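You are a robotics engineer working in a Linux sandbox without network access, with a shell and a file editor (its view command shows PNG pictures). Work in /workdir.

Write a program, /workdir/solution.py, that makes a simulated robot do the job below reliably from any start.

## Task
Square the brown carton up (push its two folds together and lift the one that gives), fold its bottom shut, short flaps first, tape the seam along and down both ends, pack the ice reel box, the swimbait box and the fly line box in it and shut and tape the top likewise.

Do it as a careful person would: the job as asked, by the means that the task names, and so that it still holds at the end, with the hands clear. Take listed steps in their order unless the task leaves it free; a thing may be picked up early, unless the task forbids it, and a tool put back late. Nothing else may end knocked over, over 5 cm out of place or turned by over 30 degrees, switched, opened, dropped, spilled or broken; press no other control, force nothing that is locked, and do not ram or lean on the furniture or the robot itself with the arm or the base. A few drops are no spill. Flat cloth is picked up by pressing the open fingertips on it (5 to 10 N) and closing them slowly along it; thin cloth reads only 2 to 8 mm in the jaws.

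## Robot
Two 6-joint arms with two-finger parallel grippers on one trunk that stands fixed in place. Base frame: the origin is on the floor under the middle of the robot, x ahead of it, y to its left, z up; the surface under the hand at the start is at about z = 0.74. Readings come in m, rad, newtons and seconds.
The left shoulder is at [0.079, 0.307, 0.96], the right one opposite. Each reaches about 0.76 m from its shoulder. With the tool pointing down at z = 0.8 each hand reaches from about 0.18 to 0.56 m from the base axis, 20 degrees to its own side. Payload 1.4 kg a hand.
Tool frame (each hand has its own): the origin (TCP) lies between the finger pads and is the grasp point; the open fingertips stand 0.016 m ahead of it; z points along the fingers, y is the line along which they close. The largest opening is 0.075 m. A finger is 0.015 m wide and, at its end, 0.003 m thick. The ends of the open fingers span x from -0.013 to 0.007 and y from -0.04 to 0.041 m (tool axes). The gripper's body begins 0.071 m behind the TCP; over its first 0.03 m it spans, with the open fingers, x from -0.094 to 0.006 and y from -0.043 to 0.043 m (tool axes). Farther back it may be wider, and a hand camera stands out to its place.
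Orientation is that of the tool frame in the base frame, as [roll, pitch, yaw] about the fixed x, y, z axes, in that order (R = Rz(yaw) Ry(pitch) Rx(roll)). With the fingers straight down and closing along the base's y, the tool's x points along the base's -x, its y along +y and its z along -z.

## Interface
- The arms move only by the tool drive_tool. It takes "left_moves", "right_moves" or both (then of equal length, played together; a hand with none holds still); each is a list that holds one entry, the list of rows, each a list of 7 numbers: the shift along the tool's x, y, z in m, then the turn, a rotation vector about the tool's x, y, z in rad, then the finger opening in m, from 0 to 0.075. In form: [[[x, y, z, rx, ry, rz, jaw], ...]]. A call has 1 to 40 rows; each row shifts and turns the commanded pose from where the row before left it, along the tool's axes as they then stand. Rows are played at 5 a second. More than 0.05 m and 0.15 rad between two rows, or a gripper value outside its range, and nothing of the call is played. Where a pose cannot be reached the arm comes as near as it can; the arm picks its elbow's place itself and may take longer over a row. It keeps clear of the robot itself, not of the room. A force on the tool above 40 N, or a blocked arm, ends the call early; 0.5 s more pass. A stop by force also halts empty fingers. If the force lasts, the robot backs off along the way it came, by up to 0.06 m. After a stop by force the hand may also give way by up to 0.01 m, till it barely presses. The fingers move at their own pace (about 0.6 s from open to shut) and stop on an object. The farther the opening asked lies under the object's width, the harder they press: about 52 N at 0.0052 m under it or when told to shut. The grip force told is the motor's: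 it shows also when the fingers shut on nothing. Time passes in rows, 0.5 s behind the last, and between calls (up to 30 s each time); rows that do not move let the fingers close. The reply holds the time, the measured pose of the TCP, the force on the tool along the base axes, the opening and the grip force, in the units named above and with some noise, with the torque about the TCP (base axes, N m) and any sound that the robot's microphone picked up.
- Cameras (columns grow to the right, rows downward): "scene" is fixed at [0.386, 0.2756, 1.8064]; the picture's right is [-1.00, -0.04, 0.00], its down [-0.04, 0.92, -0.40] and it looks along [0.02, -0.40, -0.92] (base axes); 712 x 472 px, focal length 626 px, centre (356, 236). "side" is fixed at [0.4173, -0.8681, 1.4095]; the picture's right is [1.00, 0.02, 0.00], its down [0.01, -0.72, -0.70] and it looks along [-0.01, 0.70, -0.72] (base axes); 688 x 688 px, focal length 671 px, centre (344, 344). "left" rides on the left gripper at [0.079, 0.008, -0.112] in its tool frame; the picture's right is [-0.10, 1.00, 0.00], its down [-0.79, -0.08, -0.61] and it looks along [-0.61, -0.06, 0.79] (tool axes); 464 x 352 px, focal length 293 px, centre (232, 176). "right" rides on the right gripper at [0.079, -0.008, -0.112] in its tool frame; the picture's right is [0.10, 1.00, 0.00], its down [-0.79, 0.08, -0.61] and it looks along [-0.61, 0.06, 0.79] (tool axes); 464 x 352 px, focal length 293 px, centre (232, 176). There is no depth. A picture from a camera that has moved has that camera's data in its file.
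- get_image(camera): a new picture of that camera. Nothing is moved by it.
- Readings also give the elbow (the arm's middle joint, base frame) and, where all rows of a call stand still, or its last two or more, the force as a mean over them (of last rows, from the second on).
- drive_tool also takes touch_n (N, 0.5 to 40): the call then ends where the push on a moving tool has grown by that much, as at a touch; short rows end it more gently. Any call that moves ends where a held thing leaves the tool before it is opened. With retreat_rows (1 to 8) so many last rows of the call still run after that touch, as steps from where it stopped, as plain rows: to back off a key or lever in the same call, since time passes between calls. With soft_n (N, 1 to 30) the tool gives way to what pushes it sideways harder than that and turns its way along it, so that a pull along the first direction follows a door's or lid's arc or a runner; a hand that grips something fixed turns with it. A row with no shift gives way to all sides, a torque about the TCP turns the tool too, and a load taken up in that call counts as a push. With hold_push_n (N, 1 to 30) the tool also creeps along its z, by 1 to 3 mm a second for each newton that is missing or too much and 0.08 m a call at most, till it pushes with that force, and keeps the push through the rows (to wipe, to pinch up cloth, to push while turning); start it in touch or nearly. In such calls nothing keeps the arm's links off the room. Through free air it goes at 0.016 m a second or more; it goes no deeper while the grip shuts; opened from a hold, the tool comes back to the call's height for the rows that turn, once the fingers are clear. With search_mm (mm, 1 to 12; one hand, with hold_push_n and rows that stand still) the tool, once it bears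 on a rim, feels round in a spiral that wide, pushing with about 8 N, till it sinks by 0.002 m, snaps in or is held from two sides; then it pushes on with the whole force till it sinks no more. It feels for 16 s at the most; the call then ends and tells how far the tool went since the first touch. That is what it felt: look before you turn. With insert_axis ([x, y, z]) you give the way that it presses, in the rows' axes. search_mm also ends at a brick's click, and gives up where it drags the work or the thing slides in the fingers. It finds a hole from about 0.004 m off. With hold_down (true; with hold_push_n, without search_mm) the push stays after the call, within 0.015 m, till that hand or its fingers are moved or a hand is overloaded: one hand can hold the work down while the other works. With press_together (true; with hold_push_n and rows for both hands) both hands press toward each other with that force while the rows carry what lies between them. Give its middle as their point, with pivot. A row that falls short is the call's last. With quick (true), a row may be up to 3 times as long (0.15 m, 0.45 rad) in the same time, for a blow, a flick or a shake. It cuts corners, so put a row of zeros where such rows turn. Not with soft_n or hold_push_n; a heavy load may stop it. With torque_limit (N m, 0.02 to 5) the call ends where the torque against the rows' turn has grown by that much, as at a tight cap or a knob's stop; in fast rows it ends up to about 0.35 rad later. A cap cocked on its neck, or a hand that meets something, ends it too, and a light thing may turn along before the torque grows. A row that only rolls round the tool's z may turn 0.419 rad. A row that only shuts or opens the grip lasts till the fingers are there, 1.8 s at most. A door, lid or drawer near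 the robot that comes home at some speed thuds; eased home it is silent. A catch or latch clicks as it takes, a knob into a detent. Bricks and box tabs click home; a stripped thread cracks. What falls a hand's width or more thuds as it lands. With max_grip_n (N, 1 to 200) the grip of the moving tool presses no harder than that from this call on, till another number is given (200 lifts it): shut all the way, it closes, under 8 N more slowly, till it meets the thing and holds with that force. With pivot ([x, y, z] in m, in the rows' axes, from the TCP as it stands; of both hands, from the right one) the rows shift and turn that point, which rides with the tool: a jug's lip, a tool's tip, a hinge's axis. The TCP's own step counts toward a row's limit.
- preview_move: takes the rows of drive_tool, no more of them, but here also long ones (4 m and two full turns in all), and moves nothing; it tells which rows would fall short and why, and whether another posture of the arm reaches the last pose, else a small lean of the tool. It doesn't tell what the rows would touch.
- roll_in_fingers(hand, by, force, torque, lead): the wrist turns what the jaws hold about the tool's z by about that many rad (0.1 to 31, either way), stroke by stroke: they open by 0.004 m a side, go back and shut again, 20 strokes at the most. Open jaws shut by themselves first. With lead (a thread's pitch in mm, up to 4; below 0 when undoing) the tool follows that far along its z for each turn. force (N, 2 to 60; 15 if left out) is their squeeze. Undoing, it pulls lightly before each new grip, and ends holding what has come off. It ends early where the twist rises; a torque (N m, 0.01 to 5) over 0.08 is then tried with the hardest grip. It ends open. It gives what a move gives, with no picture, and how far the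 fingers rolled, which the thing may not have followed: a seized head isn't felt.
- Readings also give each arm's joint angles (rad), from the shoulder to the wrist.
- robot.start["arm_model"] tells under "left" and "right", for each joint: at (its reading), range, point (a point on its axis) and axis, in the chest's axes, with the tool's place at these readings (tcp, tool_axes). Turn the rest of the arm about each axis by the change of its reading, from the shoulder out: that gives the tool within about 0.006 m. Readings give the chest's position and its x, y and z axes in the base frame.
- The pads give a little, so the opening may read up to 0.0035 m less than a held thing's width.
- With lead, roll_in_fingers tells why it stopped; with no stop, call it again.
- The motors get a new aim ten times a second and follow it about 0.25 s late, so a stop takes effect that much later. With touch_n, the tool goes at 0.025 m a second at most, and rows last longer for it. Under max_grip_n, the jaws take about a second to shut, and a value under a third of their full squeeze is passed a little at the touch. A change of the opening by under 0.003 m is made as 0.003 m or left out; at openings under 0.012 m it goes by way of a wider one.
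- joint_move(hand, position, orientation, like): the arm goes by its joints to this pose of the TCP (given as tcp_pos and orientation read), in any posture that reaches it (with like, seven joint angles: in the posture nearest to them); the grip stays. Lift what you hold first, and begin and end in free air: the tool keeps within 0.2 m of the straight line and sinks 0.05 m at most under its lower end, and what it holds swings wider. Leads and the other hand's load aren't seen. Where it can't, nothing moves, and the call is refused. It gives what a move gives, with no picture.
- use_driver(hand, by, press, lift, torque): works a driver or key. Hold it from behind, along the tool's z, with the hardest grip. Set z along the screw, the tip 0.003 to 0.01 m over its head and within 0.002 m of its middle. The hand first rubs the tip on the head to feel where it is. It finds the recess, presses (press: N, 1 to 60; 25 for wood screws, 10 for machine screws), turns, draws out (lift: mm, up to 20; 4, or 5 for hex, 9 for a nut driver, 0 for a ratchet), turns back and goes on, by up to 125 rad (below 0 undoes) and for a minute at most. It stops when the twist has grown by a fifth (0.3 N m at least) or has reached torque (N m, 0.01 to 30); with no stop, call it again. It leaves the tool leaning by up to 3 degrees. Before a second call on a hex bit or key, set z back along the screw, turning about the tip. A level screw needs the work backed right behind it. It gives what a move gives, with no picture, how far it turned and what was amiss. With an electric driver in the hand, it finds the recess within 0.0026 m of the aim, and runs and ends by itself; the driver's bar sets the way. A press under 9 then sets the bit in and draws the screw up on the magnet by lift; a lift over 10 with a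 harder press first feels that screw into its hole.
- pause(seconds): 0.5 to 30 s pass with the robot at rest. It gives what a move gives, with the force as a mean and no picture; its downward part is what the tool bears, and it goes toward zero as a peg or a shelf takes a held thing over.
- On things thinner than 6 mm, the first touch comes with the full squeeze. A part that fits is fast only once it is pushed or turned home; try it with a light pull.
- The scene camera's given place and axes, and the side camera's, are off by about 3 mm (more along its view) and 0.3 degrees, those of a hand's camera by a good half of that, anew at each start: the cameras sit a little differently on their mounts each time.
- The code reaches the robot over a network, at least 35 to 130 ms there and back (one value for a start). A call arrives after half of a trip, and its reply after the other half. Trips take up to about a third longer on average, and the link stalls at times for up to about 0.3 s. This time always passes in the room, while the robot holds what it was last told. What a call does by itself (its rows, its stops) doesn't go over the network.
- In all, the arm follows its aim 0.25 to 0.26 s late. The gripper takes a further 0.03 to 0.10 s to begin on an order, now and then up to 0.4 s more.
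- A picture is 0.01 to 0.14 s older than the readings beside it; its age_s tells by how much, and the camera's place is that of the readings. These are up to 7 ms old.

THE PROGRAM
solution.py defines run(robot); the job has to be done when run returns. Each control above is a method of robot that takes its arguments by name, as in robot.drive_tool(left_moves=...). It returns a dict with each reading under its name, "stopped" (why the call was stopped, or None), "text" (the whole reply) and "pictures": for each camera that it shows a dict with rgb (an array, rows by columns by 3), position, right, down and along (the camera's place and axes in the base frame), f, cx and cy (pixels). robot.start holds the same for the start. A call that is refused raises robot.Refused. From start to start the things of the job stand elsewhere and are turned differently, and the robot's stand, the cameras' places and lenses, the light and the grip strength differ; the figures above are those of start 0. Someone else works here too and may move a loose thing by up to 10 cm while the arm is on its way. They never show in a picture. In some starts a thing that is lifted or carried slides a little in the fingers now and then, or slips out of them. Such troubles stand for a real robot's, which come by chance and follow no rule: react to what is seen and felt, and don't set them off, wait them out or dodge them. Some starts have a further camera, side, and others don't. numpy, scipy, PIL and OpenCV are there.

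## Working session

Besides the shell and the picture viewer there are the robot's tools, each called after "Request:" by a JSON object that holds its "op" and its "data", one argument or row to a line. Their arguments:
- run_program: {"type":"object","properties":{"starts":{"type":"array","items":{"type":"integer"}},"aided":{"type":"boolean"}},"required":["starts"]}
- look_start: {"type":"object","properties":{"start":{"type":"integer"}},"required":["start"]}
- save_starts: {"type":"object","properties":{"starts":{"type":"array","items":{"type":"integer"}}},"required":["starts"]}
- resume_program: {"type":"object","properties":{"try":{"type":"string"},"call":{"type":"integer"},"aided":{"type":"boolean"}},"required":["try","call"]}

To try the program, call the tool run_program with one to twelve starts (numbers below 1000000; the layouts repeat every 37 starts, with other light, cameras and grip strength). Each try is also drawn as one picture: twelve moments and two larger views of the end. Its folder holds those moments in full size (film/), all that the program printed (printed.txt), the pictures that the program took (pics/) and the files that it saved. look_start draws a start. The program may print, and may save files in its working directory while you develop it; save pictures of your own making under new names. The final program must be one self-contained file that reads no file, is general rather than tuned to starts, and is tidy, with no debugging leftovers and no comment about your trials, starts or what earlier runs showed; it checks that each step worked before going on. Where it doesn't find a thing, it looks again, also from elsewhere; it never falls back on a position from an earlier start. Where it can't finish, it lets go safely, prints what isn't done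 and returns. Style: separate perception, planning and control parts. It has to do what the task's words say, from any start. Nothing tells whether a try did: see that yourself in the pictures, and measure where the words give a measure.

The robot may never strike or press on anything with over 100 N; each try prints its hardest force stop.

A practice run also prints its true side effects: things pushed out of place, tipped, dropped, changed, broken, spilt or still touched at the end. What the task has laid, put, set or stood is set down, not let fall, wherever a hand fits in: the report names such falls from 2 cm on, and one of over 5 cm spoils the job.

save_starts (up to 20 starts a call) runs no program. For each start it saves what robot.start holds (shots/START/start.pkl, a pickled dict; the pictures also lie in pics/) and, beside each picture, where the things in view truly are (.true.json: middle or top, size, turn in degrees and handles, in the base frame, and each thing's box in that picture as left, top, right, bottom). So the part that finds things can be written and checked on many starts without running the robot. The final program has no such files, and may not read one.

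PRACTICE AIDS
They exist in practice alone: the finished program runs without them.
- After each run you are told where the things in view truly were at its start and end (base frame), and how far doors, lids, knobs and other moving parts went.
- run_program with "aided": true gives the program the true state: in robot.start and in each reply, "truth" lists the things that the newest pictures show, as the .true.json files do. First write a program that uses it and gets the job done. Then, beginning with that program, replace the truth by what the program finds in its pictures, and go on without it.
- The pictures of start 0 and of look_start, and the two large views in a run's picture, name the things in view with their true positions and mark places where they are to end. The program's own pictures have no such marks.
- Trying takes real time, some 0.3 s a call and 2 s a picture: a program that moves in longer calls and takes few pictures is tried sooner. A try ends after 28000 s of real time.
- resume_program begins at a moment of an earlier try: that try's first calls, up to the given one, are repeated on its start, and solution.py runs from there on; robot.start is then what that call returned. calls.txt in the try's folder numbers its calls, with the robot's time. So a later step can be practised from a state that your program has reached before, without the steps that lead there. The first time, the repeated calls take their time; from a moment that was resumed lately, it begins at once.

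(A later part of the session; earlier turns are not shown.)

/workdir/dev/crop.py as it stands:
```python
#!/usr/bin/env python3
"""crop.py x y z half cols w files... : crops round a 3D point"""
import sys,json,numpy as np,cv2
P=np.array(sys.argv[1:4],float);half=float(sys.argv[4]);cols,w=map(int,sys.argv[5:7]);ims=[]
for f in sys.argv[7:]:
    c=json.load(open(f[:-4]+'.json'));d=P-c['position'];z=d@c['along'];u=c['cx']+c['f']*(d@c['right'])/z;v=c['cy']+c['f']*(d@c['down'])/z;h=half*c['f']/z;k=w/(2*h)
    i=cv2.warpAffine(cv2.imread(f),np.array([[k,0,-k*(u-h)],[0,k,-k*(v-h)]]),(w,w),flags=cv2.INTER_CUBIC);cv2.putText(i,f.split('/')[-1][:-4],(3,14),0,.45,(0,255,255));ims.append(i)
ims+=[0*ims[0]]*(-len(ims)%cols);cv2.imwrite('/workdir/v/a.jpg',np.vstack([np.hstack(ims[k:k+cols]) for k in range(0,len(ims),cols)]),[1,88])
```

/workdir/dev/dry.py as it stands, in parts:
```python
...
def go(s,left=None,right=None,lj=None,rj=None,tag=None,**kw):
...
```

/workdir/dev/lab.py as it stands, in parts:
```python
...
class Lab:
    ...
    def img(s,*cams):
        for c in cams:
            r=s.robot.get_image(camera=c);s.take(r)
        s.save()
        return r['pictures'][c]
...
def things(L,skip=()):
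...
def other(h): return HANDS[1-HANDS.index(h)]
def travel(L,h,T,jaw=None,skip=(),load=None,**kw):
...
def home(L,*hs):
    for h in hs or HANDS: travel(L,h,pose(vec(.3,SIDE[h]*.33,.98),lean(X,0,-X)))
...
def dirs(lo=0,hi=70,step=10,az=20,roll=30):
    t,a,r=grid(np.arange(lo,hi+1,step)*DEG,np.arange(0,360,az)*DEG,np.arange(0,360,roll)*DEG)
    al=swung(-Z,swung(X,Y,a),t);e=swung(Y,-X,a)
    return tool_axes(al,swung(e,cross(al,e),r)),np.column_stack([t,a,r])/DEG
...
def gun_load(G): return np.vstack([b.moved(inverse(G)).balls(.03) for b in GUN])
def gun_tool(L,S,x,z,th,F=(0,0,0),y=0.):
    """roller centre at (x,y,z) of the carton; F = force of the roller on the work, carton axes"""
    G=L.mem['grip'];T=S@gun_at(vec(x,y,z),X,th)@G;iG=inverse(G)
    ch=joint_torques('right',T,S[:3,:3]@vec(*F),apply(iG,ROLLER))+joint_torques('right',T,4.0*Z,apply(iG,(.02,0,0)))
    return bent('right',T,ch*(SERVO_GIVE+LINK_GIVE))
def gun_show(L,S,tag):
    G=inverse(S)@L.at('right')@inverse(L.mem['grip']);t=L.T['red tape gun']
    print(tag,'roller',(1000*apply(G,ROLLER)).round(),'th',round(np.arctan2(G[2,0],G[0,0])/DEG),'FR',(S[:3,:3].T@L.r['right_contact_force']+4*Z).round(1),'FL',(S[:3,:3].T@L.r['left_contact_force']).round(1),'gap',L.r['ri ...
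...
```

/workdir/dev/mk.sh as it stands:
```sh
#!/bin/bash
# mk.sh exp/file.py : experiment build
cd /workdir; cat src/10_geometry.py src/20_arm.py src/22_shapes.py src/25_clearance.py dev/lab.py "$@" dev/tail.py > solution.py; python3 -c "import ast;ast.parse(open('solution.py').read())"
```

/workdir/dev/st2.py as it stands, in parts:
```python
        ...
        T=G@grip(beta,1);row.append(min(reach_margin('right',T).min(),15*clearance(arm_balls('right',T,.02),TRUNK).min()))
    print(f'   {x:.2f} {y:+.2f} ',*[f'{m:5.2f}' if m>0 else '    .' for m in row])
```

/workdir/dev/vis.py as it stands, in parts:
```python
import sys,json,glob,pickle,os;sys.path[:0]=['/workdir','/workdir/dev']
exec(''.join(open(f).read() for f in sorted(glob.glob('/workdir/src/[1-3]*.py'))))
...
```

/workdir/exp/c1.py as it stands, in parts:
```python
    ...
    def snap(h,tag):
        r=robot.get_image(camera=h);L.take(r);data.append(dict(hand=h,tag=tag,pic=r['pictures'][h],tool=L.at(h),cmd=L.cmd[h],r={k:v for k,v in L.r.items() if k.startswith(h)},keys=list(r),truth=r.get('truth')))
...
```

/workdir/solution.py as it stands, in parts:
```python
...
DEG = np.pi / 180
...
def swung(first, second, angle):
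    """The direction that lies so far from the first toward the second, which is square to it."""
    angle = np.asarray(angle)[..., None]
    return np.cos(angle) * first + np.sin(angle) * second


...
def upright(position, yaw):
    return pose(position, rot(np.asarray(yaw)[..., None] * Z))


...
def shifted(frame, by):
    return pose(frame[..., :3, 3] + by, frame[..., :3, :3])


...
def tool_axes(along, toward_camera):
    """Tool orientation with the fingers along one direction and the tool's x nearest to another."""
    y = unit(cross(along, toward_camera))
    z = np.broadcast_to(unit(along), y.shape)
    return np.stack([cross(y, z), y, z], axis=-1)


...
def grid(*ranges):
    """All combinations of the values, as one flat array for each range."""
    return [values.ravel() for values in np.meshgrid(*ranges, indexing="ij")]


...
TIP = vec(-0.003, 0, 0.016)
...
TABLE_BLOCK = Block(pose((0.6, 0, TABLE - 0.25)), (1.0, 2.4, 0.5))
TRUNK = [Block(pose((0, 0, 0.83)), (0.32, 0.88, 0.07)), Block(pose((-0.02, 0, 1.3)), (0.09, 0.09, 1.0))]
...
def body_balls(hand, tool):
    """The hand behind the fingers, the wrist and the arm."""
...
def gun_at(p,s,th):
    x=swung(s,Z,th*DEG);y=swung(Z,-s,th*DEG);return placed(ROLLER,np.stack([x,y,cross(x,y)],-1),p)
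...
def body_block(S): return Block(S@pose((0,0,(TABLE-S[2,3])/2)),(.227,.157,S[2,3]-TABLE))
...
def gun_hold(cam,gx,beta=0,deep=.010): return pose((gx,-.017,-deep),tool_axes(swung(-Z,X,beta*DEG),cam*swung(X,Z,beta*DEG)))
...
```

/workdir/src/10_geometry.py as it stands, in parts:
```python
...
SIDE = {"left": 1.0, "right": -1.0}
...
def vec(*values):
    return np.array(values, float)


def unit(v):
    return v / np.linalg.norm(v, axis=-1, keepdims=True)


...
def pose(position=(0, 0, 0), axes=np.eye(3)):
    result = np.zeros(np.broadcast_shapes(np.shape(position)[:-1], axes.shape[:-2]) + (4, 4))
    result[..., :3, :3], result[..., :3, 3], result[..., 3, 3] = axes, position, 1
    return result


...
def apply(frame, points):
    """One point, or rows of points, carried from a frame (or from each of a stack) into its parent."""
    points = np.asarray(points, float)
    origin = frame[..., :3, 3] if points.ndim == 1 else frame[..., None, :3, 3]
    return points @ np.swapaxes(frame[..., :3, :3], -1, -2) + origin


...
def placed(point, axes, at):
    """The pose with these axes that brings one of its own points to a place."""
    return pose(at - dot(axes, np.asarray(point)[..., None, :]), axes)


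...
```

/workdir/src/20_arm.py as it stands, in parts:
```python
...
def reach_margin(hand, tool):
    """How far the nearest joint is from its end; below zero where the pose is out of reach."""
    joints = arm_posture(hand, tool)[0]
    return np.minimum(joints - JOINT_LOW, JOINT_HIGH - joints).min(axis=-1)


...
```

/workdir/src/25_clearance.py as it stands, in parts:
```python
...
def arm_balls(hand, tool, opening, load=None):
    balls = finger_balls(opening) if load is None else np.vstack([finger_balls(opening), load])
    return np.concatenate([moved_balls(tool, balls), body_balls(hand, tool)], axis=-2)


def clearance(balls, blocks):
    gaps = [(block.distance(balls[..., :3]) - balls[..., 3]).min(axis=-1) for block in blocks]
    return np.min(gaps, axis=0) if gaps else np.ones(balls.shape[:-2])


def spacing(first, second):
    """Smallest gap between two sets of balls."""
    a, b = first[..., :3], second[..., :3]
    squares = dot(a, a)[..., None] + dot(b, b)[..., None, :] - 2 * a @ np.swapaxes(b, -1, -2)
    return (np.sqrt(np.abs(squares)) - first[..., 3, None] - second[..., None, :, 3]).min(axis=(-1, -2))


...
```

Request:
{"op": "resume_program", "data": {
  "try": "039_start5",
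  "call": 259,
  "aided": true
}}

```text
start 5: the program ran to its end; ended at 464 s after 18 calls; force stops 0; side effects: order gun is still touched; picture: runs/041_start5/film.png
truly, at the start (base frame, m): brown carton middle [0.411, -0.037, 0.742], turned -76.0 degrees; ice reel box middle [0.404, 0.22, 0.76], turned -75.0 degrees; brown carton inside top [0.367, -0.048, 0.818], turned -76.0 degrees; swimbait box middle [0.392, 0.356, 0.755], turned 152.0 degrees; fly line box middle [0.561, 0.262, 0.757], turned 23.0 degrees; brown carton left bottom flap middle [0.32, -0.024, 0.748], turned to 0.0 degrees (shut 90.0, open 0.0); brown carton front bottom flap middle [0.325, -0.059, 0.742], turned to 0.0 degrees (shut 90.0, open 0.0); brown carton left wall middle [0.402, -0.003, 0.748], turned to 2.0 degrees (shut 90.0, open 0.0); brown carton back bottom flap middle [0.362, -0.205, 0.751], turned to 0.0 degrees (shut 90.0, open 0.0); brown carton left top flap middle [0.484, 0.018, 0.748], turned to 0.0 degrees (shut 90.0, open 0.0); brown carton back wall middle [0.448, -0.183, 0.751], turned to 178.0 degrees (shut 90.0, open 0.0); brown carton right bottom flap middle [0.374, -0.238, 0.744], turned to -0.0 degrees (shut 90.0, open 0.0); brown carton front top flap middle [0.497, -0.015, 0.742], turned to 0.0 degrees (shut 90.0, open 0.0); brown carton right wall middle [0.456, -0.217, 0.744], turned to 2.0 degrees (shut 90.0, open 0.0); brown carton back top flap middle [0.534, -0.161, 0.751], turned to 0.0 degrees (shut 90.0, open 0.0); brown carton right top flap middle [0.539, -0.196, 0.744], turned to -0.0 degrees (shut 90.0, open 0.0)
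truly, at the end (base frame, m): brown carton middle [0.321, -0.085, 0.866], turned -68.0 degrees; ice reel box middle [0.404, 0.22, 0.76], turned -75.0 degrees; brown carton inside top [0.392, -0.056, 0.911], turned -68.0 degrees; swimbait box middle [0.392, 0.356, 0.755], turned 152.0 degrees; fly line box middle [0.561, 0.262, 0.757], turned 23.0 degrees; red tape gun middle [0.335, 0.07, 1.07], turned -68.0 degrees; brown carton left bottom flap middle [0.363, 0.009, 0.913], turned to 90.4 degrees (shut 90.0, open 0.0); brown carton left wall middle [0.351, 0.045, 0.866], turned to 87.5 degrees (shut 90.0, open 0.0); brown carton front bottom flap middle [0.356, -0.07, 0.917], turned to 90.4 degrees (shut 90.0, open 0.0); brown carton back bottom flap middle [0.43, -0.047, 0.917], turned to 90.3 degrees (shut 90.0, open 0.0); brown carton back wall middle [0.465, -0.032, 0.866], turned to 92.5 degrees (shut 90.0, open 0.0); brown carton right bottom flap middle [0.422, -0.126, 0.913], turned to 90.4 degrees (shut 90.0, open 0.0); brown carton left top flap middle [0.351, 0.044, 0.782], turned to 0.8 degrees (shut 90.0, open 0.0); brown carton front top flap middle [0.322, -0.085, 0.778], turned to 1.6 degrees (shut 90.0, open 0.0); brown carton right wall middle [0.435, -0.162, 0.866], turned to 87.5 degrees (shut 90.0, open 0.0); brown carton back top flap middle [0.464, -0.033, 0.778], turned to 1.3 degrees (shut 90.0, open 0.0)
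truly, parts that move: brown carton left bottom flap turns from 90 (shut) to 0 (open) degrees: 0 at the start, 0 to 90.4 on the way, 90.4 at the end; brown carton front bottom flap turns from 90 (shut) to 0 (open) degrees: 0 at the start, 0 to 90.4 on the way, 90.4 at the end; brown carton left wall turns from 90 (shut) to 0 (open) degrees: 2 at the start, 2 to 87.5 on the way, 87.5 at the end; brown carton back bottom flap turns from 90 (shut) to 0 (open) degrees: 0 at the start, 0 to 90.3 on the way, 90.3 at the end; brown carton left top flap turns from 90 (shut) to 0 (open) degrees: 0 at the start, 0 to 0.8 on the way, 0.8 at the end; brown carton back wall turns from 90 (shut) to 0 (open) degrees: 178 at the start, 92.5 to 178 on the way, 92.5 at the end; brown carton right bottom flap turns from 90 (shut) to 0 (open) degrees: -0 at the start, -0 to 90.4 on the way, 90.4 at the end; brown carton front top flap turns from 90 (shut) to 0 (open) degrees: 0 at the start, 0 to 2.8 on the way, 1.6 at the end
over roller [94. -2. 17.] th -84 FR [-0.5  0.9  0.6] FL [ 0.1 -0.3 18. ] gap 0.0218 true-model centre [ 0. -2. -1.]
      carton [0.319, -0.086, 0.866] -68.0 90  walls 88 88 92 bot LRFB 90 90 90 90 top 1 0? 3 0
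   ! ['heard: rip']
pressed roller [97. -2. 13.] th -83 FR [-1.  -0.6  9.2] FL [ 0.   0.  17.7] gap 0.0218 true-model centre [-2. -1.  2.]
      carton [0.32, -0.085, 0.866] -68.0 90  walls 88 88 92 bot LRFB 90 90 90 90 top 1 0? 2 1
   ! ['heard: rip, rip']
top roller [43. -1. 13.] th -77 FR [ 1.4 -0.1 10.3] FL [-0.2 -0.1 17.6] gap 0.0218 true-model centre [-1. -2.  1.]
      carton [0.32, -0.085, 0.866] -68.0 90  walls 88 88 92 bot LRFB 90 90 90 90 top 1 0? 2 1
      carton [0.321, -0.085, 0.866] -68.0 90  walls 88 88 92 bot LRFB 90 90 90 90 top 1 0? 2 1
   ! ['heard: rip, rip']
mid roller [-24.  -2.  14.] th -64 FR [ 1.1 -0.3 10. ] FL [-0.1 -0.4  0.3] gap 0.0218 true-model centre [-2. -2. -0.]
      carton [0.321, -0.085, 0.866] -68.0 90  walls 88 88 92 bot LRFB 90 90 90 90 top 1 0? 2 1
   ! ['heard: rip, rip']
end roller [-88.  -3.  14.] th -50 FR [ 1.9 -0.3  6.8] FL [ 0.6 -0.9 -0.6] gap 0.0218 true-model centre [-1. -2. -1.]
      carton [0.321, -0.085, 0.866] -68.0 90  walls 88 88 92 bot LRFB 90 90 90 90 top 1 0? 2 1
```

```bash
cd /workdir; tail -1 runs/041_start5/calls.txt
cat > exp/t6.py <<'E'
def run(robot):
    L=Lab(robot);S=L.mem['S'];G=lambda *a,**k:gun_tool(L,S,*a,**k)
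    def pic(t):L.img('scene','side','left');gun_show(L,S,t)
    c=apply(S,(-.115,0,-.02));cam=c+S[:3,:3]@vec(-.17,.17,.1)
    R,par=dirs(0,90,15,20,30);M=pose((.079,.008,-.112));look=R@vec(-.61,-.06,.79);T=placed(vec(.079,.008,-.112),R,c-.3*look)
    k=(look@S[:3,0]>.4)&(look[:,2]>-.6);T=T[k];ob=arm_balls('right',G(-.13,-.05,-40),.02,gun_load(L.mem['grip']));b=arm_balls('left',T,.075)
    sc=np.min([reach_margin('left',T),5*spacing(b,ob)-.2,10*clearance(b,things(L,('red tape gun',)))],0);print(sc.max())
    if sc.max()>.05:travel(L,'left',T[sc.argmax()],.075,skip=('red tape gun',))
    L.go(right=G(-.112,.0144,-50,(-1,0,-9)),v=.04);L.go(right=G(-.112,.0144,-48,(-1,0,0)),v=.04,still=1);pic('released')
    L.go(right=[G(-.13,.012,-42,(-1,0,0)),G(-.13,-.005,-38,(0,0,-1))],v=.03,still=1);pic('corner2')
    L.go(right=G(-.1256,-.055,-37,(0.5,0,-1.3)),v=.03,still=1);pic('down')
    for th in(-50,-62):
        L.go(right=G(-.13,-.058,th,(0,0,-1.3)),v=.03,w=.2,still=1);pic(f'tilt{th}')
E
dev/mk.sh exp/t6.py; python3 dev/dry.py 041 | grep -v roller
```

```text
277 463.8 s get_image
state 463.5 7
0.03924845619245687
```

```bash
cd /workdir; sed -i "s/L.img('scene','side','left')/L.img('scene','side')/" exp/t6.py; dev/mk.sh exp/t6.py
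```

```text
(no output)
```

Request:
{"op": "resume_program", "data": {
  "try": "041_start5",
  "call": 277,
  "aided": true
}}

```text
start 5: the program ran to its end; ended at 478 s after 16 calls; force stops 0; side effects: order gun is still touched; picture: runs/042_start5/film.png
truly, at the start (base frame, m): brown carton middle [0.411, -0.037, 0.742], turned -76.0 degrees; ice reel box middle [0.404, 0.22, 0.76], turned -75.0 degrees; brown carton inside top [0.367, -0.048, 0.818], turned -76.0 degrees; swimbait box middle [0.392, 0.356, 0.755], turned 152.0 degrees; fly line box middle [0.561, 0.262, 0.757], turned 23.0 degrees; brown carton left bottom flap middle [0.32, -0.024, 0.748], turned to 0.0 degrees (shut 90.0, open 0.0); brown carton front bottom flap middle [0.325, -0.059, 0.742], turned to 0.0 degrees (shut 90.0, open 0.0); brown carton left wall middle [0.402, -0.003, 0.748], turned to 2.0 degrees (shut 90.0, open 0.0); brown carton back bottom flap middle [0.362, -0.205, 0.751], turned to 0.0 degrees (shut 90.0, open 0.0); brown carton left top flap middle [0.484, 0.018, 0.748], turned to 0.0 degrees (shut 90.0, open 0.0); brown carton back wall middle [0.448, -0.183, 0.751], turned to 178.0 degrees (shut 90.0, open 0.0); brown carton right bottom flap middle [0.374, -0.238, 0.744], turned to -0.0 degrees (shut 90.0, open 0.0); brown carton front top flap middle [0.497, -0.015, 0.742], turned to 0.0 degrees (shut 90.0, open 0.0); brown carton right wall middle [0.456, -0.217, 0.744], turned to 2.0 degrees (shut 90.0, open 0.0); brown carton back top flap middle [0.534, -0.161, 0.751], turned to 0.0 degrees (shut 90.0, open 0.0); brown carton right top flap middle [0.539, -0.196, 0.744], turned to -0.0 degrees (shut 90.0, open 0.0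)
truly, at the end (base frame, m): brown carton middle [0.324, -0.093, 0.866], turned -67.0 degrees; ice reel box middle [0.404, 0.22, 0.76], turned -75.0 degrees; brown carton inside top [0.394, -0.062, 0.911], turned -67.0 degrees; swimbait box middle [0.392, 0.356, 0.755], turned 152.0 degrees; fly line box middle [0.561, 0.262, 0.757], turned 23.0 degrees; red tape gun middle [0.329, 0.085, 1.003], turned -66.0 degrees; brown carton left bottom flap middle [0.365, 0.002, 0.913], turned to 90.4 degrees (shut 90.0, open 0.0); brown carton left wall middle [0.352, 0.037, 0.866], turned to 87.5 degrees (shut 90.0, open 0.0); brown carton front bottom flap middle [0.359, -0.078, 0.917], turned to 90.3 degrees (shut 90.0, open 0.0); brown carton back bottom flap middle [0.432, -0.053, 0.917], turned to 90.3 degrees (shut 90.0, open 0.0); brown carton left top flap middle [0.352, 0.037, 0.782], turned to 0.8 degrees (shut 90.0, open 0.0); brown carton back wall middle [0.467, -0.038, 0.866], turned to 92.5 degrees (shut 90.0, open 0.0); brown carton right bottom flap middle [0.426, -0.133, 0.913], turned to 90.3 degrees (shut 90.0, open 0.0); brown carton front top flap middle [0.325, -0.092, 0.778], turned to 1.4 degrees (shut 90.0, open 0.0); brown carton back top flap middle [0.467, -0.039, 0.778], turned to 1.3 degrees (shut 90.0, open 0.0); brown carton right wall middle [0.44, -0.168, 0.866], turned to 87.5 degrees (shut 90.0, open 0.0)
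truly, parts that move: brown carton left bottom flap turns from 90 (shut) to 0 (open) degrees: 0 at the start, 0 to 90.4 on the way, 90.4 at the end; brown carton front bottom flap turns from 90 (shut) to 0 (open) degrees: 0 at the start, 0 to 90.4 on the way, 90.3 at the end; brown carton left wall turns from 90 (shut) to 0 (open) degrees: 2 at the start, 2 to 87.5 on the way, 87.5 at the end; brown carton back bottom flap turns from 90 (shut) to 0 (open) degrees: 0 at the start, 0 to 90.3 on the way, 90.3 at the end; brown carton left top flap turns from 90 (shut) to 0 (open) degrees: 0 at the start, 0 to 0.8 on the way, 0.8 at the end; brown carton back wall turns from 90 (shut) to 0 (open) degrees: 178 at the start, 92.5 to 178 on the way, 92.5 at the end; brown carton right bottom flap turns from 90 (shut) to 0 (open) degrees: -0 at the start, -0 to 90.4 on the way, 90.3 at the end; brown carton front top flap turns from 90 (shut) to 0 (open) degrees: 0 at the start, 0 to 2.8 on the way, 1.4 at the end
0.03924845619245687
   ! ['heard: rip']
released roller [-118.    1.   16.] th -50 FR [ 1.  -1.2 -1.1] FL [-0.1 -0.4  0.4] gap 0.0218 true-model centre [-2. -2. -4.]
      carton [0.321, -0.085, 0.866] -68.0 90  walls 88 88 92 bot LRFB 90 90 90 90 top 1 0? 2 1
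corner2 roller [-134.   -1.   -5.] th -40 FR [ 0.5 -0.1  0.8] FL [-0.  -0.9  0.8] gap 0.0218 true-model centre [-1. -2. -3.]
      carton [0.321, -0.085, 0.866] -68.0 90  walls 88 88 92 bot LRFB 90 90 90 90 top 1 0? 2 1
down roller [-128.   -3.  -55.] th -38 FR [ 0.1 -0.7  0.2] FL [ 0.   0.  -0.4] gap 0.0218 true-model centre [-2. -3. -4.]
      carton [0.321, -0.085, 0.866] -68.0 90  walls 88 88 92 bot LRFB 90 90 90 90 top 1 0? 2 1
tilt-50 roller [-131.   -1.  -59.] th -51 FR [-1.6  0.2 -0.7] FL [-0.2  0.1  1.1] gap 0.0218 true-model centre [-3. -3. -5.]
      carton [0.321, -0.085, 0.866] -68.0 90  walls 88 88 92 bot LRFB 90 90 90 90 top 1 0? 2 1
tilt-62 roller [-134.   -0.  -57.] th -63 FR [-2.1  1.  -0.7] FL [ 0.6 -0.4 -0.3] gap 0.0218 true-model centre [-4. -3. -5.]
      carton [0.324, -0.093, 0.866] -67.0 90  walls 88 88 92 bot LRFB 90 90 90 90 top 1 0? 1 1
```

```bash
cd /workdir; dev/crop.py .38 -.02 .92 .18 5 360 $(ls runs/042_start5/pics/*scene.png | tail -5) $(ls runs/042_start5/pics/*side.png | tail -5); tail -1 runs/042_start5/calls.txt
```

```text
293 477.8 s get_image
```

View /workdir/v/a.jpg

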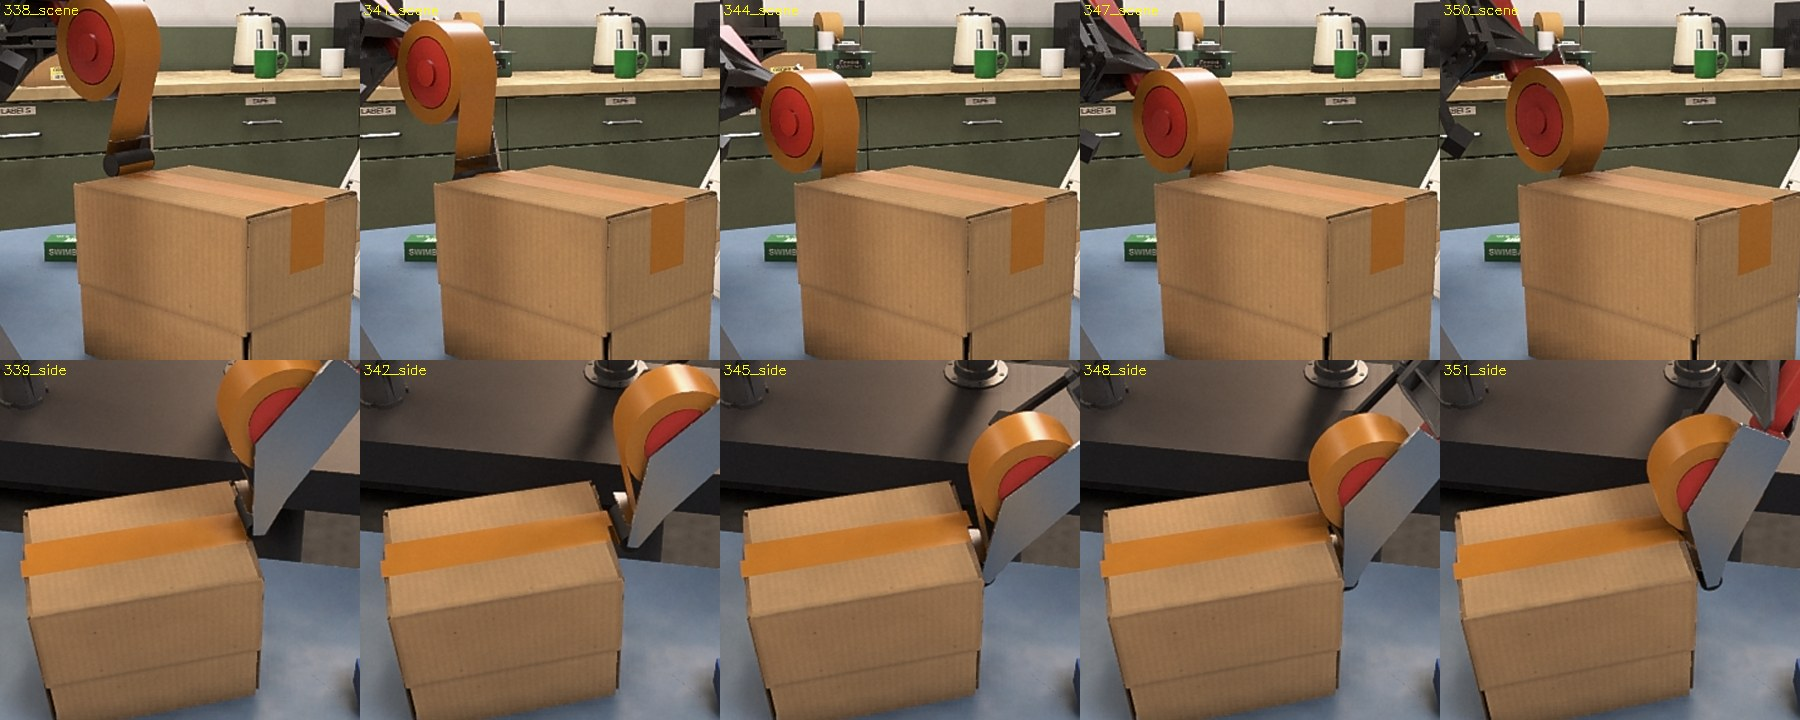

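```bash
cd /workdir
cat >> dev/lab.py <<'E'
def look_at(L,h,c,want,dist=.28,load=None):
    R,par=dirs(0,100,10,15,30);look=R@vec(-.61,-.06*SIDE[h],.79);R=R[look@unit(want)>.85];look=R@vec(-.61,-.06*SIDE[h],.79);T=placed(vec(.079,.008*SIDE[h],-.112),R,c-dist*look)
    o=other(h);b=arm_balls(h,T,.075);sc=np.min([reach_margin(h,T),5*spacing(b,arm_balls(o,L.cmd[o],.03,load))-.2,10*clearance(b,things(L,('red tape gun',))),.3+0*T[:,0,0]],0)+.3*look@unit(want);print('look',sc.max())
    travel(L,h,T[sc.argmax()],.075,skip=('red tape gun',));L.img(h)
E
cat > exp/t7.py <<'E'
def run(robot):
    L=Lab(robot);S=L.mem['S'];G=lambda *a,**k:gun_tool(L,S,*a,**k)
    def pic(t):L.img('side');gun_show(L,S,t)
    for x,z,th in((-.145,-.058,-62),(-.165,-.058,-75),(-.165,-.02,-90),(-.165,.03,-90),(-.15,.07,-80)):
        L.go(right=G(x,z,th),v=.03,w=.3,still=1);pic('away')
    L.go(right=[G(-.05,.08,-75),G(.1,.08,-80)],v=.06);pic('back')
    look_at(L,'left',apply(S,(-.115,0,-.02)),S[:3,:3]@vec(1,0,-.5),load=gun_load(L.mem['grip']))
E
dev/mk.sh exp/t7.py; python3 dev/dry.py 042 | grep -v roller
```

```text
state 477.6 6
look 0.5999462684023976
```

Request:
{"op": "resume_program", "data": {
  "try": "042_start5",
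  "call": 293,
  "aided": true
}}

```text
start 5: the program ran to its end; ended at 498 s after 14 calls; force stops 0; side effects: order gun is still touched; picture: runs/043_start5/film.png
truly, at the start (base frame, m): brown carton middle [0.411, -0.037, 0.742], turned -76.0 degrees; ice reel box middle [0.404, 0.22, 0.76], turned -75.0 degrees; brown carton inside top [0.367, -0.048, 0.818], turned -76.0 degrees; swimbait box middle [0.392, 0.356, 0.755], turned 152.0 degrees; fly line box middle [0.561, 0.262, 0.757], turned 23.0 degrees; brown carton left bottom flap middle [0.32, -0.024, 0.748], turned to 0.0 degrees (shut 90.0, open 0.0); brown carton front bottom flap middle [0.325, -0.059, 0.742], turned to 0.0 degrees (shut 90.0, open 0.0); brown carton left wall middle [0.402, -0.003, 0.748], turned to 2.0 degrees (shut 90.0, open 0.0); brown carton back bottom flap middle [0.362, -0.205, 0.751], turned to 0.0 degrees (shut 90.0, open 0.0); brown carton left top flap middle [0.484, 0.018, 0.748], turned to 0.0 degrees (shut 90.0, open 0.0); brown carton back wall middle [0.448, -0.183, 0.751], turned to 178.0 degrees (shut 90.0, open 0.0); brown carton right bottom flap middle [0.374, -0.238, 0.744], turned to -0.0 degrees (shut 90.0, open 0.0); brown carton front top flap middle [0.497, -0.015, 0.742], turned to 0.0 degrees (shut 90.0, open 0.0); brown carton right wall middle [0.456, -0.217, 0.744], turned to 2.0 degrees (shut 90.0, open 0.0); brown carton back top flap middle [0.534, -0.161, 0.751], turned to 0.0 degrees (shut 90.0, open 0.0); brown carton right top flap middle [0.539, -0.196, 0.744], turned to -0.0 degrees (shut 90.0, open 0.0)
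truly, at the end (base frame, m): brown carton middle [0.324, -0.093, 0.866], turned -67.0 degrees; ice reel box middle [0.404, 0.22, 0.76], turned -75.0 degrees; brown carton inside top [0.394, -0.063, 0.911], turned -67.0 degrees; swimbait box middle [0.392, 0.356, 0.755], turned 152.0 degrees; fly line box middle [0.561, 0.262, 0.757], turned 23.0 degrees; red tape gun middle [0.435, -0.175, 1.146], turned -66.0 degrees; brown carton left wall middle [0.352, 0.037, 0.866], turned to 87.5 degrees (shut 90.0, open 0.0); brown carton left bottom flap middle [0.365, 0.002, 0.913], turned to 90.4 degrees (shut 90.0, open 0.0); brown carton left top flap middle [0.352, 0.037, 0.782], turned to 0.8 degrees (shut 90.0, open 0.0); brown carton front bottom flap middle [0.359, -0.078, 0.917], turned to 90.3 degrees (shut 90.0, open 0.0); brown carton back bottom flap middle [0.432, -0.053, 0.917], turned to 90.3 degrees (shut 90.0, open 0.0); brown carton right bottom flap middle [0.426, -0.133, 0.913], turned to 90.3 degrees (shut 90.0, open 0.0); brown carton back wall middle [0.467, -0.038, 0.866], turned to 92.5 degrees (shut 90.0, open 0.0); brown carton front top flap middle [0.325, -0.092, 0.778], turned to 1.4 degrees (shut 90.0, open 0.0); brown carton right wall middle [0.44, -0.168, 0.866], turned to 87.5 degrees (shut 90.0, open 0.0); brown carton back top flap middle [0.467, -0.039, 0.778], turned to 1.3 degrees (shut 90.0, open 0.0)
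truly, parts that move: brown carton left bottom flap turns from 90 (shut) to 0 (open) degrees: 0 at the start, 0 to 90.4 on the way, 90.4 at the end; brown carton front bottom flap turns from 90 (shut) to 0 (open) degrees: 0 at the start, 0 to 90.4 on the way, 90.3 at the end; brown carton left wall turns from 90 (shut) to 0 (open) degrees: 2 at the start, 2 to 87.5 on the way, 87.5 at the end; brown carton back bottom flap turns from 90 (shut) to 0 (open) degrees: 0 at the start, 0 to 90.3 on the way, 90.3 at the end; brown carton left top flap turns from 90 (shut) to 0 (open) degrees: 0 at the start, 0 to 0.8 on the way, 0.8 at the end; brown carton back wall turns from 90 (shut) to 0 (open) degrees: 178 at the start, 92.5 to 178 on the way, 92.5 at the end; brown carton right bottom flap turns from 90 (shut) to 0 (open) degrees: -0 at the start, -0 to 90.4 on the way, 90.3 at the end; brown carton front top flap turns from 90 (shut) to 0 (open) degrees: 0 at the start, 0 to 1.6 on the way, 1.4 at the end
away roller [-147.    1.  -55.] th -63 FR [ 0.6 -0.4  0. ] FL [-0.  -0.5  0.5] gap 0.0218 true-model centre [-2. -1. -5.]
      carton [0.324, -0.093, 0.866] -67.0 90  walls 88 88 92 bot LRFB 90 90 90 90 top 1 0? 1 1
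away roller [-167.    1.  -54.] th -76 FR [-1.6  0.4 -1.4] FL [-0.1 -0.3  0.4] gap 0.0218 true-model centre [-5. -2. -5.]
      carton [0.324, -0.093, 0.866] -67.0 90  walls 88 88 92 bot LRFB 90 90 90 90 top 1 0? 1 1
away roller [-167.    1.  -15.] th -91 FR [-0.6  0.8 -0.1] FL [-0.1 -0.7  0.8] gap 0.0218 true-model centre [-6. -2. -5.]
      carton [0.324, -0.093, 0.866] -67.0 90  walls 88 88 92 bot LRFB 90 90 90 90 top 1 0? 1 1
away roller [-166.    0.   33.] th -90 FR [ 0.  -0.4 -1.3] FL [-0.1  0.1 -0.4] gap 0.0218 true-model centre [-6. -2. -5.]
      carton [0.324, -0.093, 0.866] -67.0 90  walls 88 88 92 bot LRFB 90 90 90 90 top 1 0? 1 1
away roller [-153.   -1.   75.] th -81 FR [ 0.9 -1.2 -1. ] FL [-0.2  0.2  1.1] gap 0.0218 true-model centre [-5. -2. -4.]
      carton [0.324, -0.093, 0.866] -67.0 90  walls 88 88 92 bot LRFB 90 90 90 90 top 1 0? 1 1
   ! ['heard: snap']
back roller [100.  -1.  84.] th -80 FR [-0.7  1.6 -0.2] FL [-0.6  0.4 -0.4] gap 0.0218 true-model centre [-2. -2. -2.]
      carton [0.324, -0.093, 0.866] -67.0 90  walls 88 88 92 bot LRFB 90 90 90 90 top 1? 0 1 1
look 0.5999462684023976
```

```bash
cd /workdir; dev/crop.py .35 .04 .93 .13 4 400 $(ls runs/043_start5/pics/*side.png | tail -6) $(ls runs/043_start5/pics/*left.png | tail -1); tail -1 runs/043_start5/calls.txt
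```

```text
307 498.2 s get_image
```

View /workdir/v/a.jpg

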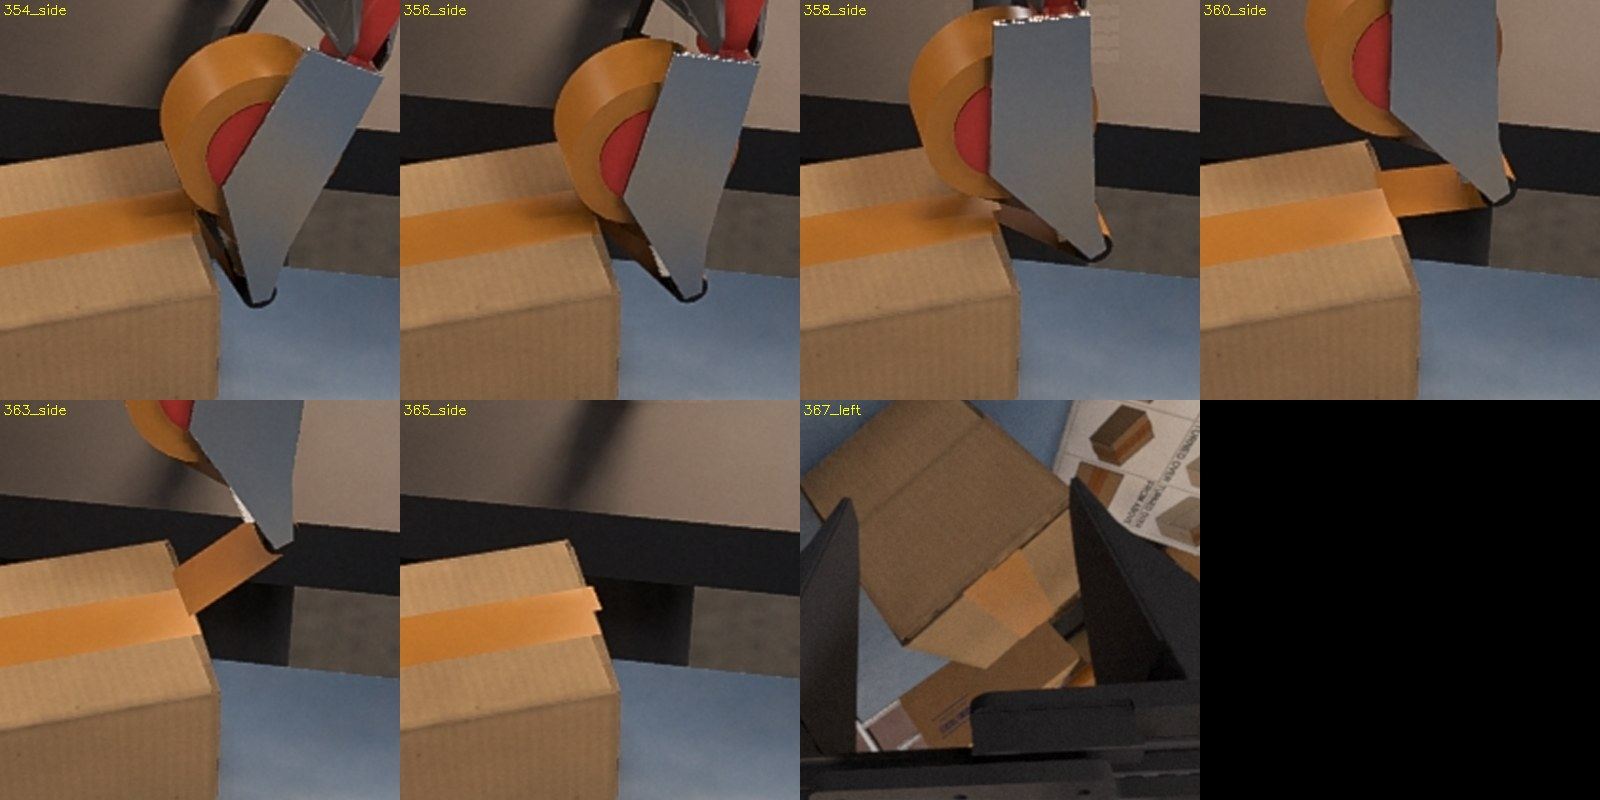

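```bash
cd /workdir
cat > dev/st3.py <<'E'
import sys;sys.path[:0]=['/workdir','/workdir/dev']
from solution import *
Rl,par=dirs(0,70,10,20,30)
def rb(T,G): return arm_balls('right',T,.02,gun_load(G)[::3])
def ok(T,G,S): return np.minimum(reach_margin('right',T),10*clearance(rb(T,G),TRUNK+[TABLE_BLOCK]))
def score(x,y,psi,top):
    S=upright(vec(x,y,top),psi*DEG);out=[]
    for beta in(0,20):
        G=gun_hold(1,-.04,beta)
        th=np.array([-88,-100,-115.]);TA=np.array([[S@gun_at(vec(.1256,0,z),X,t)@G for t in th] for z in(-.055,.015)]);mA=ok(TA,G,S).min(0)
        tb=np.array([-40,-25,-10,5.]);TB=np.array([[S@gun_at(vec(-.1256,0,z),X,t)@G for t in tb] for z in(-.055,.015)]);mB=ok(TB,G,S).min(0)
        if min(mA.max(),mB.max())<.05: out.append((0,0,0));continue
        # hold 1
        t,c,hx=grid(np.arange(-70,71,10)*DEG,[-1,1],[-.08,-.04]);H=S@placed(TIP,tool_axes(swung(-Z,X,t),c[:,None]*swung(X,Z,t)),hx[:,None]*X+.005*Z)
        m=np.minimum(reach_margin('left',H),reach_margin('left',shifted(H,.06*Z)));bl=arm_balls('left',H,.04)[:,::2];m=np.minimum(m,10*clearance(body_balls('left',H),TRUNK+[body_block(S)]))
        Tt=S@gun_at(vec(.06,0,.015),X,-85)@G
        s1=max(min(mA[k],np.minimum(m,5*spacing(bl,np.vstack([rb(TA[0,k],G),rb(Tt,G)])[::2])).max()) for k in range(3))
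        H=np.concatenate([S@placed(TIP,Rl,vec(a,b,.005)) for a,b in((.08,.05),(.08,-.05),(.02,.05))]);m=np.minimum(reach_margin('left',H),reach_margin('left',shifted(H,.03*Z)));k=np.argsort(-m)[:900:3];H=H[k];m=m[k]
        bl=arm_balls('left',H,0.)[:,1::2];m=np.minimum(m,10*clearance(body_balls('left',H),TRUNK+[body_block(S)]))
        s2=max(min(mB[k],np.minimum(m,5*spacing(bl,rb(TB[:,k],G)[:,::2].reshape(-1,4))).max()) for k in range(4) if mB[k]>0)
        out.append((min(s1,s2),s1,s2))
    return max(out)
P=range(-105,31,15)
for top in(.916,.845):
  print('top',top,'  ',*[f'{p:9}' for p in P])
  for x,y in grid_ if 0 else[(x,y) for y in(.1,0,-.1,-.2) for x in(.34,.40,.46)]:
    print(f'   {x:.2f} {y:+.2f} ',*[(lambda s:f'{s[1]:4.2f}/{s[2]:4.2f}'.replace('0.',' .') if s[1] else '        .')(score(x,y,p,top)) for p in P],flush=True)
E
time python3 dev/st3.py
```

```text
top 0.916         -105       -90       -75       -60       -45       -30       -15         0        15        30
   0.34 +0.10          .         .         .         .         .         .         .         .         .         .
   0.40 +0.10          .         .         .         .  .58/- .07  .58/ .08  .58/ .15  .42/ .34         .         .
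   0.46 +0.10          .         .         .         .  .63/ .02  .63/ .08  .52/ .37         .         .         .
   0.34 +0.00          .         .         .         .         .         .         .         .         .         .
   0.40 +0.00          .         .  .49/ .09  .63/ .05  .63/ .09  .63/ .13  .47/ .25         .         .         .
   0.46 +0.00          .         .  .63/ .17  .63/ .04  .63/ .09  .63/ .33  .44/ .31  .08/ .14         .         .
   0.34 -0.10   .19/ .07  .19/ .14  .25/ .05         .         .         .         .  .22/ .18         .         .
   0.40 -0.10   .27/ .05  .30/ .26  .45/ .13  .63/ .16  .63/ .28  .46/ .19  .45/ .18         .         .         .
   0.46 -0.10          .  .47/ .29  .63/ .18  .63/ .20  .63/ .24  .62/ .46         .         .         .         .
   0.34 -0.20   .17/ .13  .20/ .12  .45/ .18  .46/ .05  .35/ .09         .  .14/ .17         .         .         .
   0.40 -0.20   .22/ .18  .34/ .14  .55/ .15  .63/ .12  .59/ .23  .43/ .22         .         .         .         .
   0.46 -0.20   .35/ .17  .61/ .16  .63/ .04  .63/ .09  .62/ .28  .37/ .22         .         .         .         .
top 0.845         -105       -90       -75       -60       -45       -30       -15         0        15        30
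   0.34 +0.10          .         .         .         .         .         .         .         .         .         .
   0.40 +0.10          .         .         .         .         .         .  .39/ .14         .         .         .
   0.46 +0.10          .         .         .  .39/ .09  .39/ .11  .39/ .13  .39/ .17         .         .         .
   0.34 +0.00          .  .12/ .14         .         .         .         .         .         .         .         .
   0.40 +0.00          .         .  .33/ .06  .36/ .12  .39/ .12  .39/ .09         .         .         .         .
   0.46 +0.00          .         .  .38/ .24  .39/ .09  .39/ .12  .39/ .34  .39/ .38         .         .         .
   0.34 -0.10          .         .  .06/ .10         .         .         .         .         .         .         .
   0.40 -0.10   .06/ .05  .11/ .23  .39/ .06  .35/ .13  .39/ .08         .         .         .         .         .
   0.46 -0.10   .25/ .06  .32/ .26  .36/ .15  .39/ .06  .39/ .20  .39/ .34         .         .         .         .
   0.34 -0.20          .  .37/ .04  .21/ .01         .         .         .         .         .         .         .
   0.40 -0.20          .  .15/ .10  .30/ .06  .39/ .18  .39/ .23         .         .         .         .         .
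   0.46 -0.20   .18/ .09  .32/ .15  .39/ .05  .39/ .00  .39/ .32         .         .         .         .         .
real	0m4.321s
user	0m4.100s
sys	0m0.342s
```

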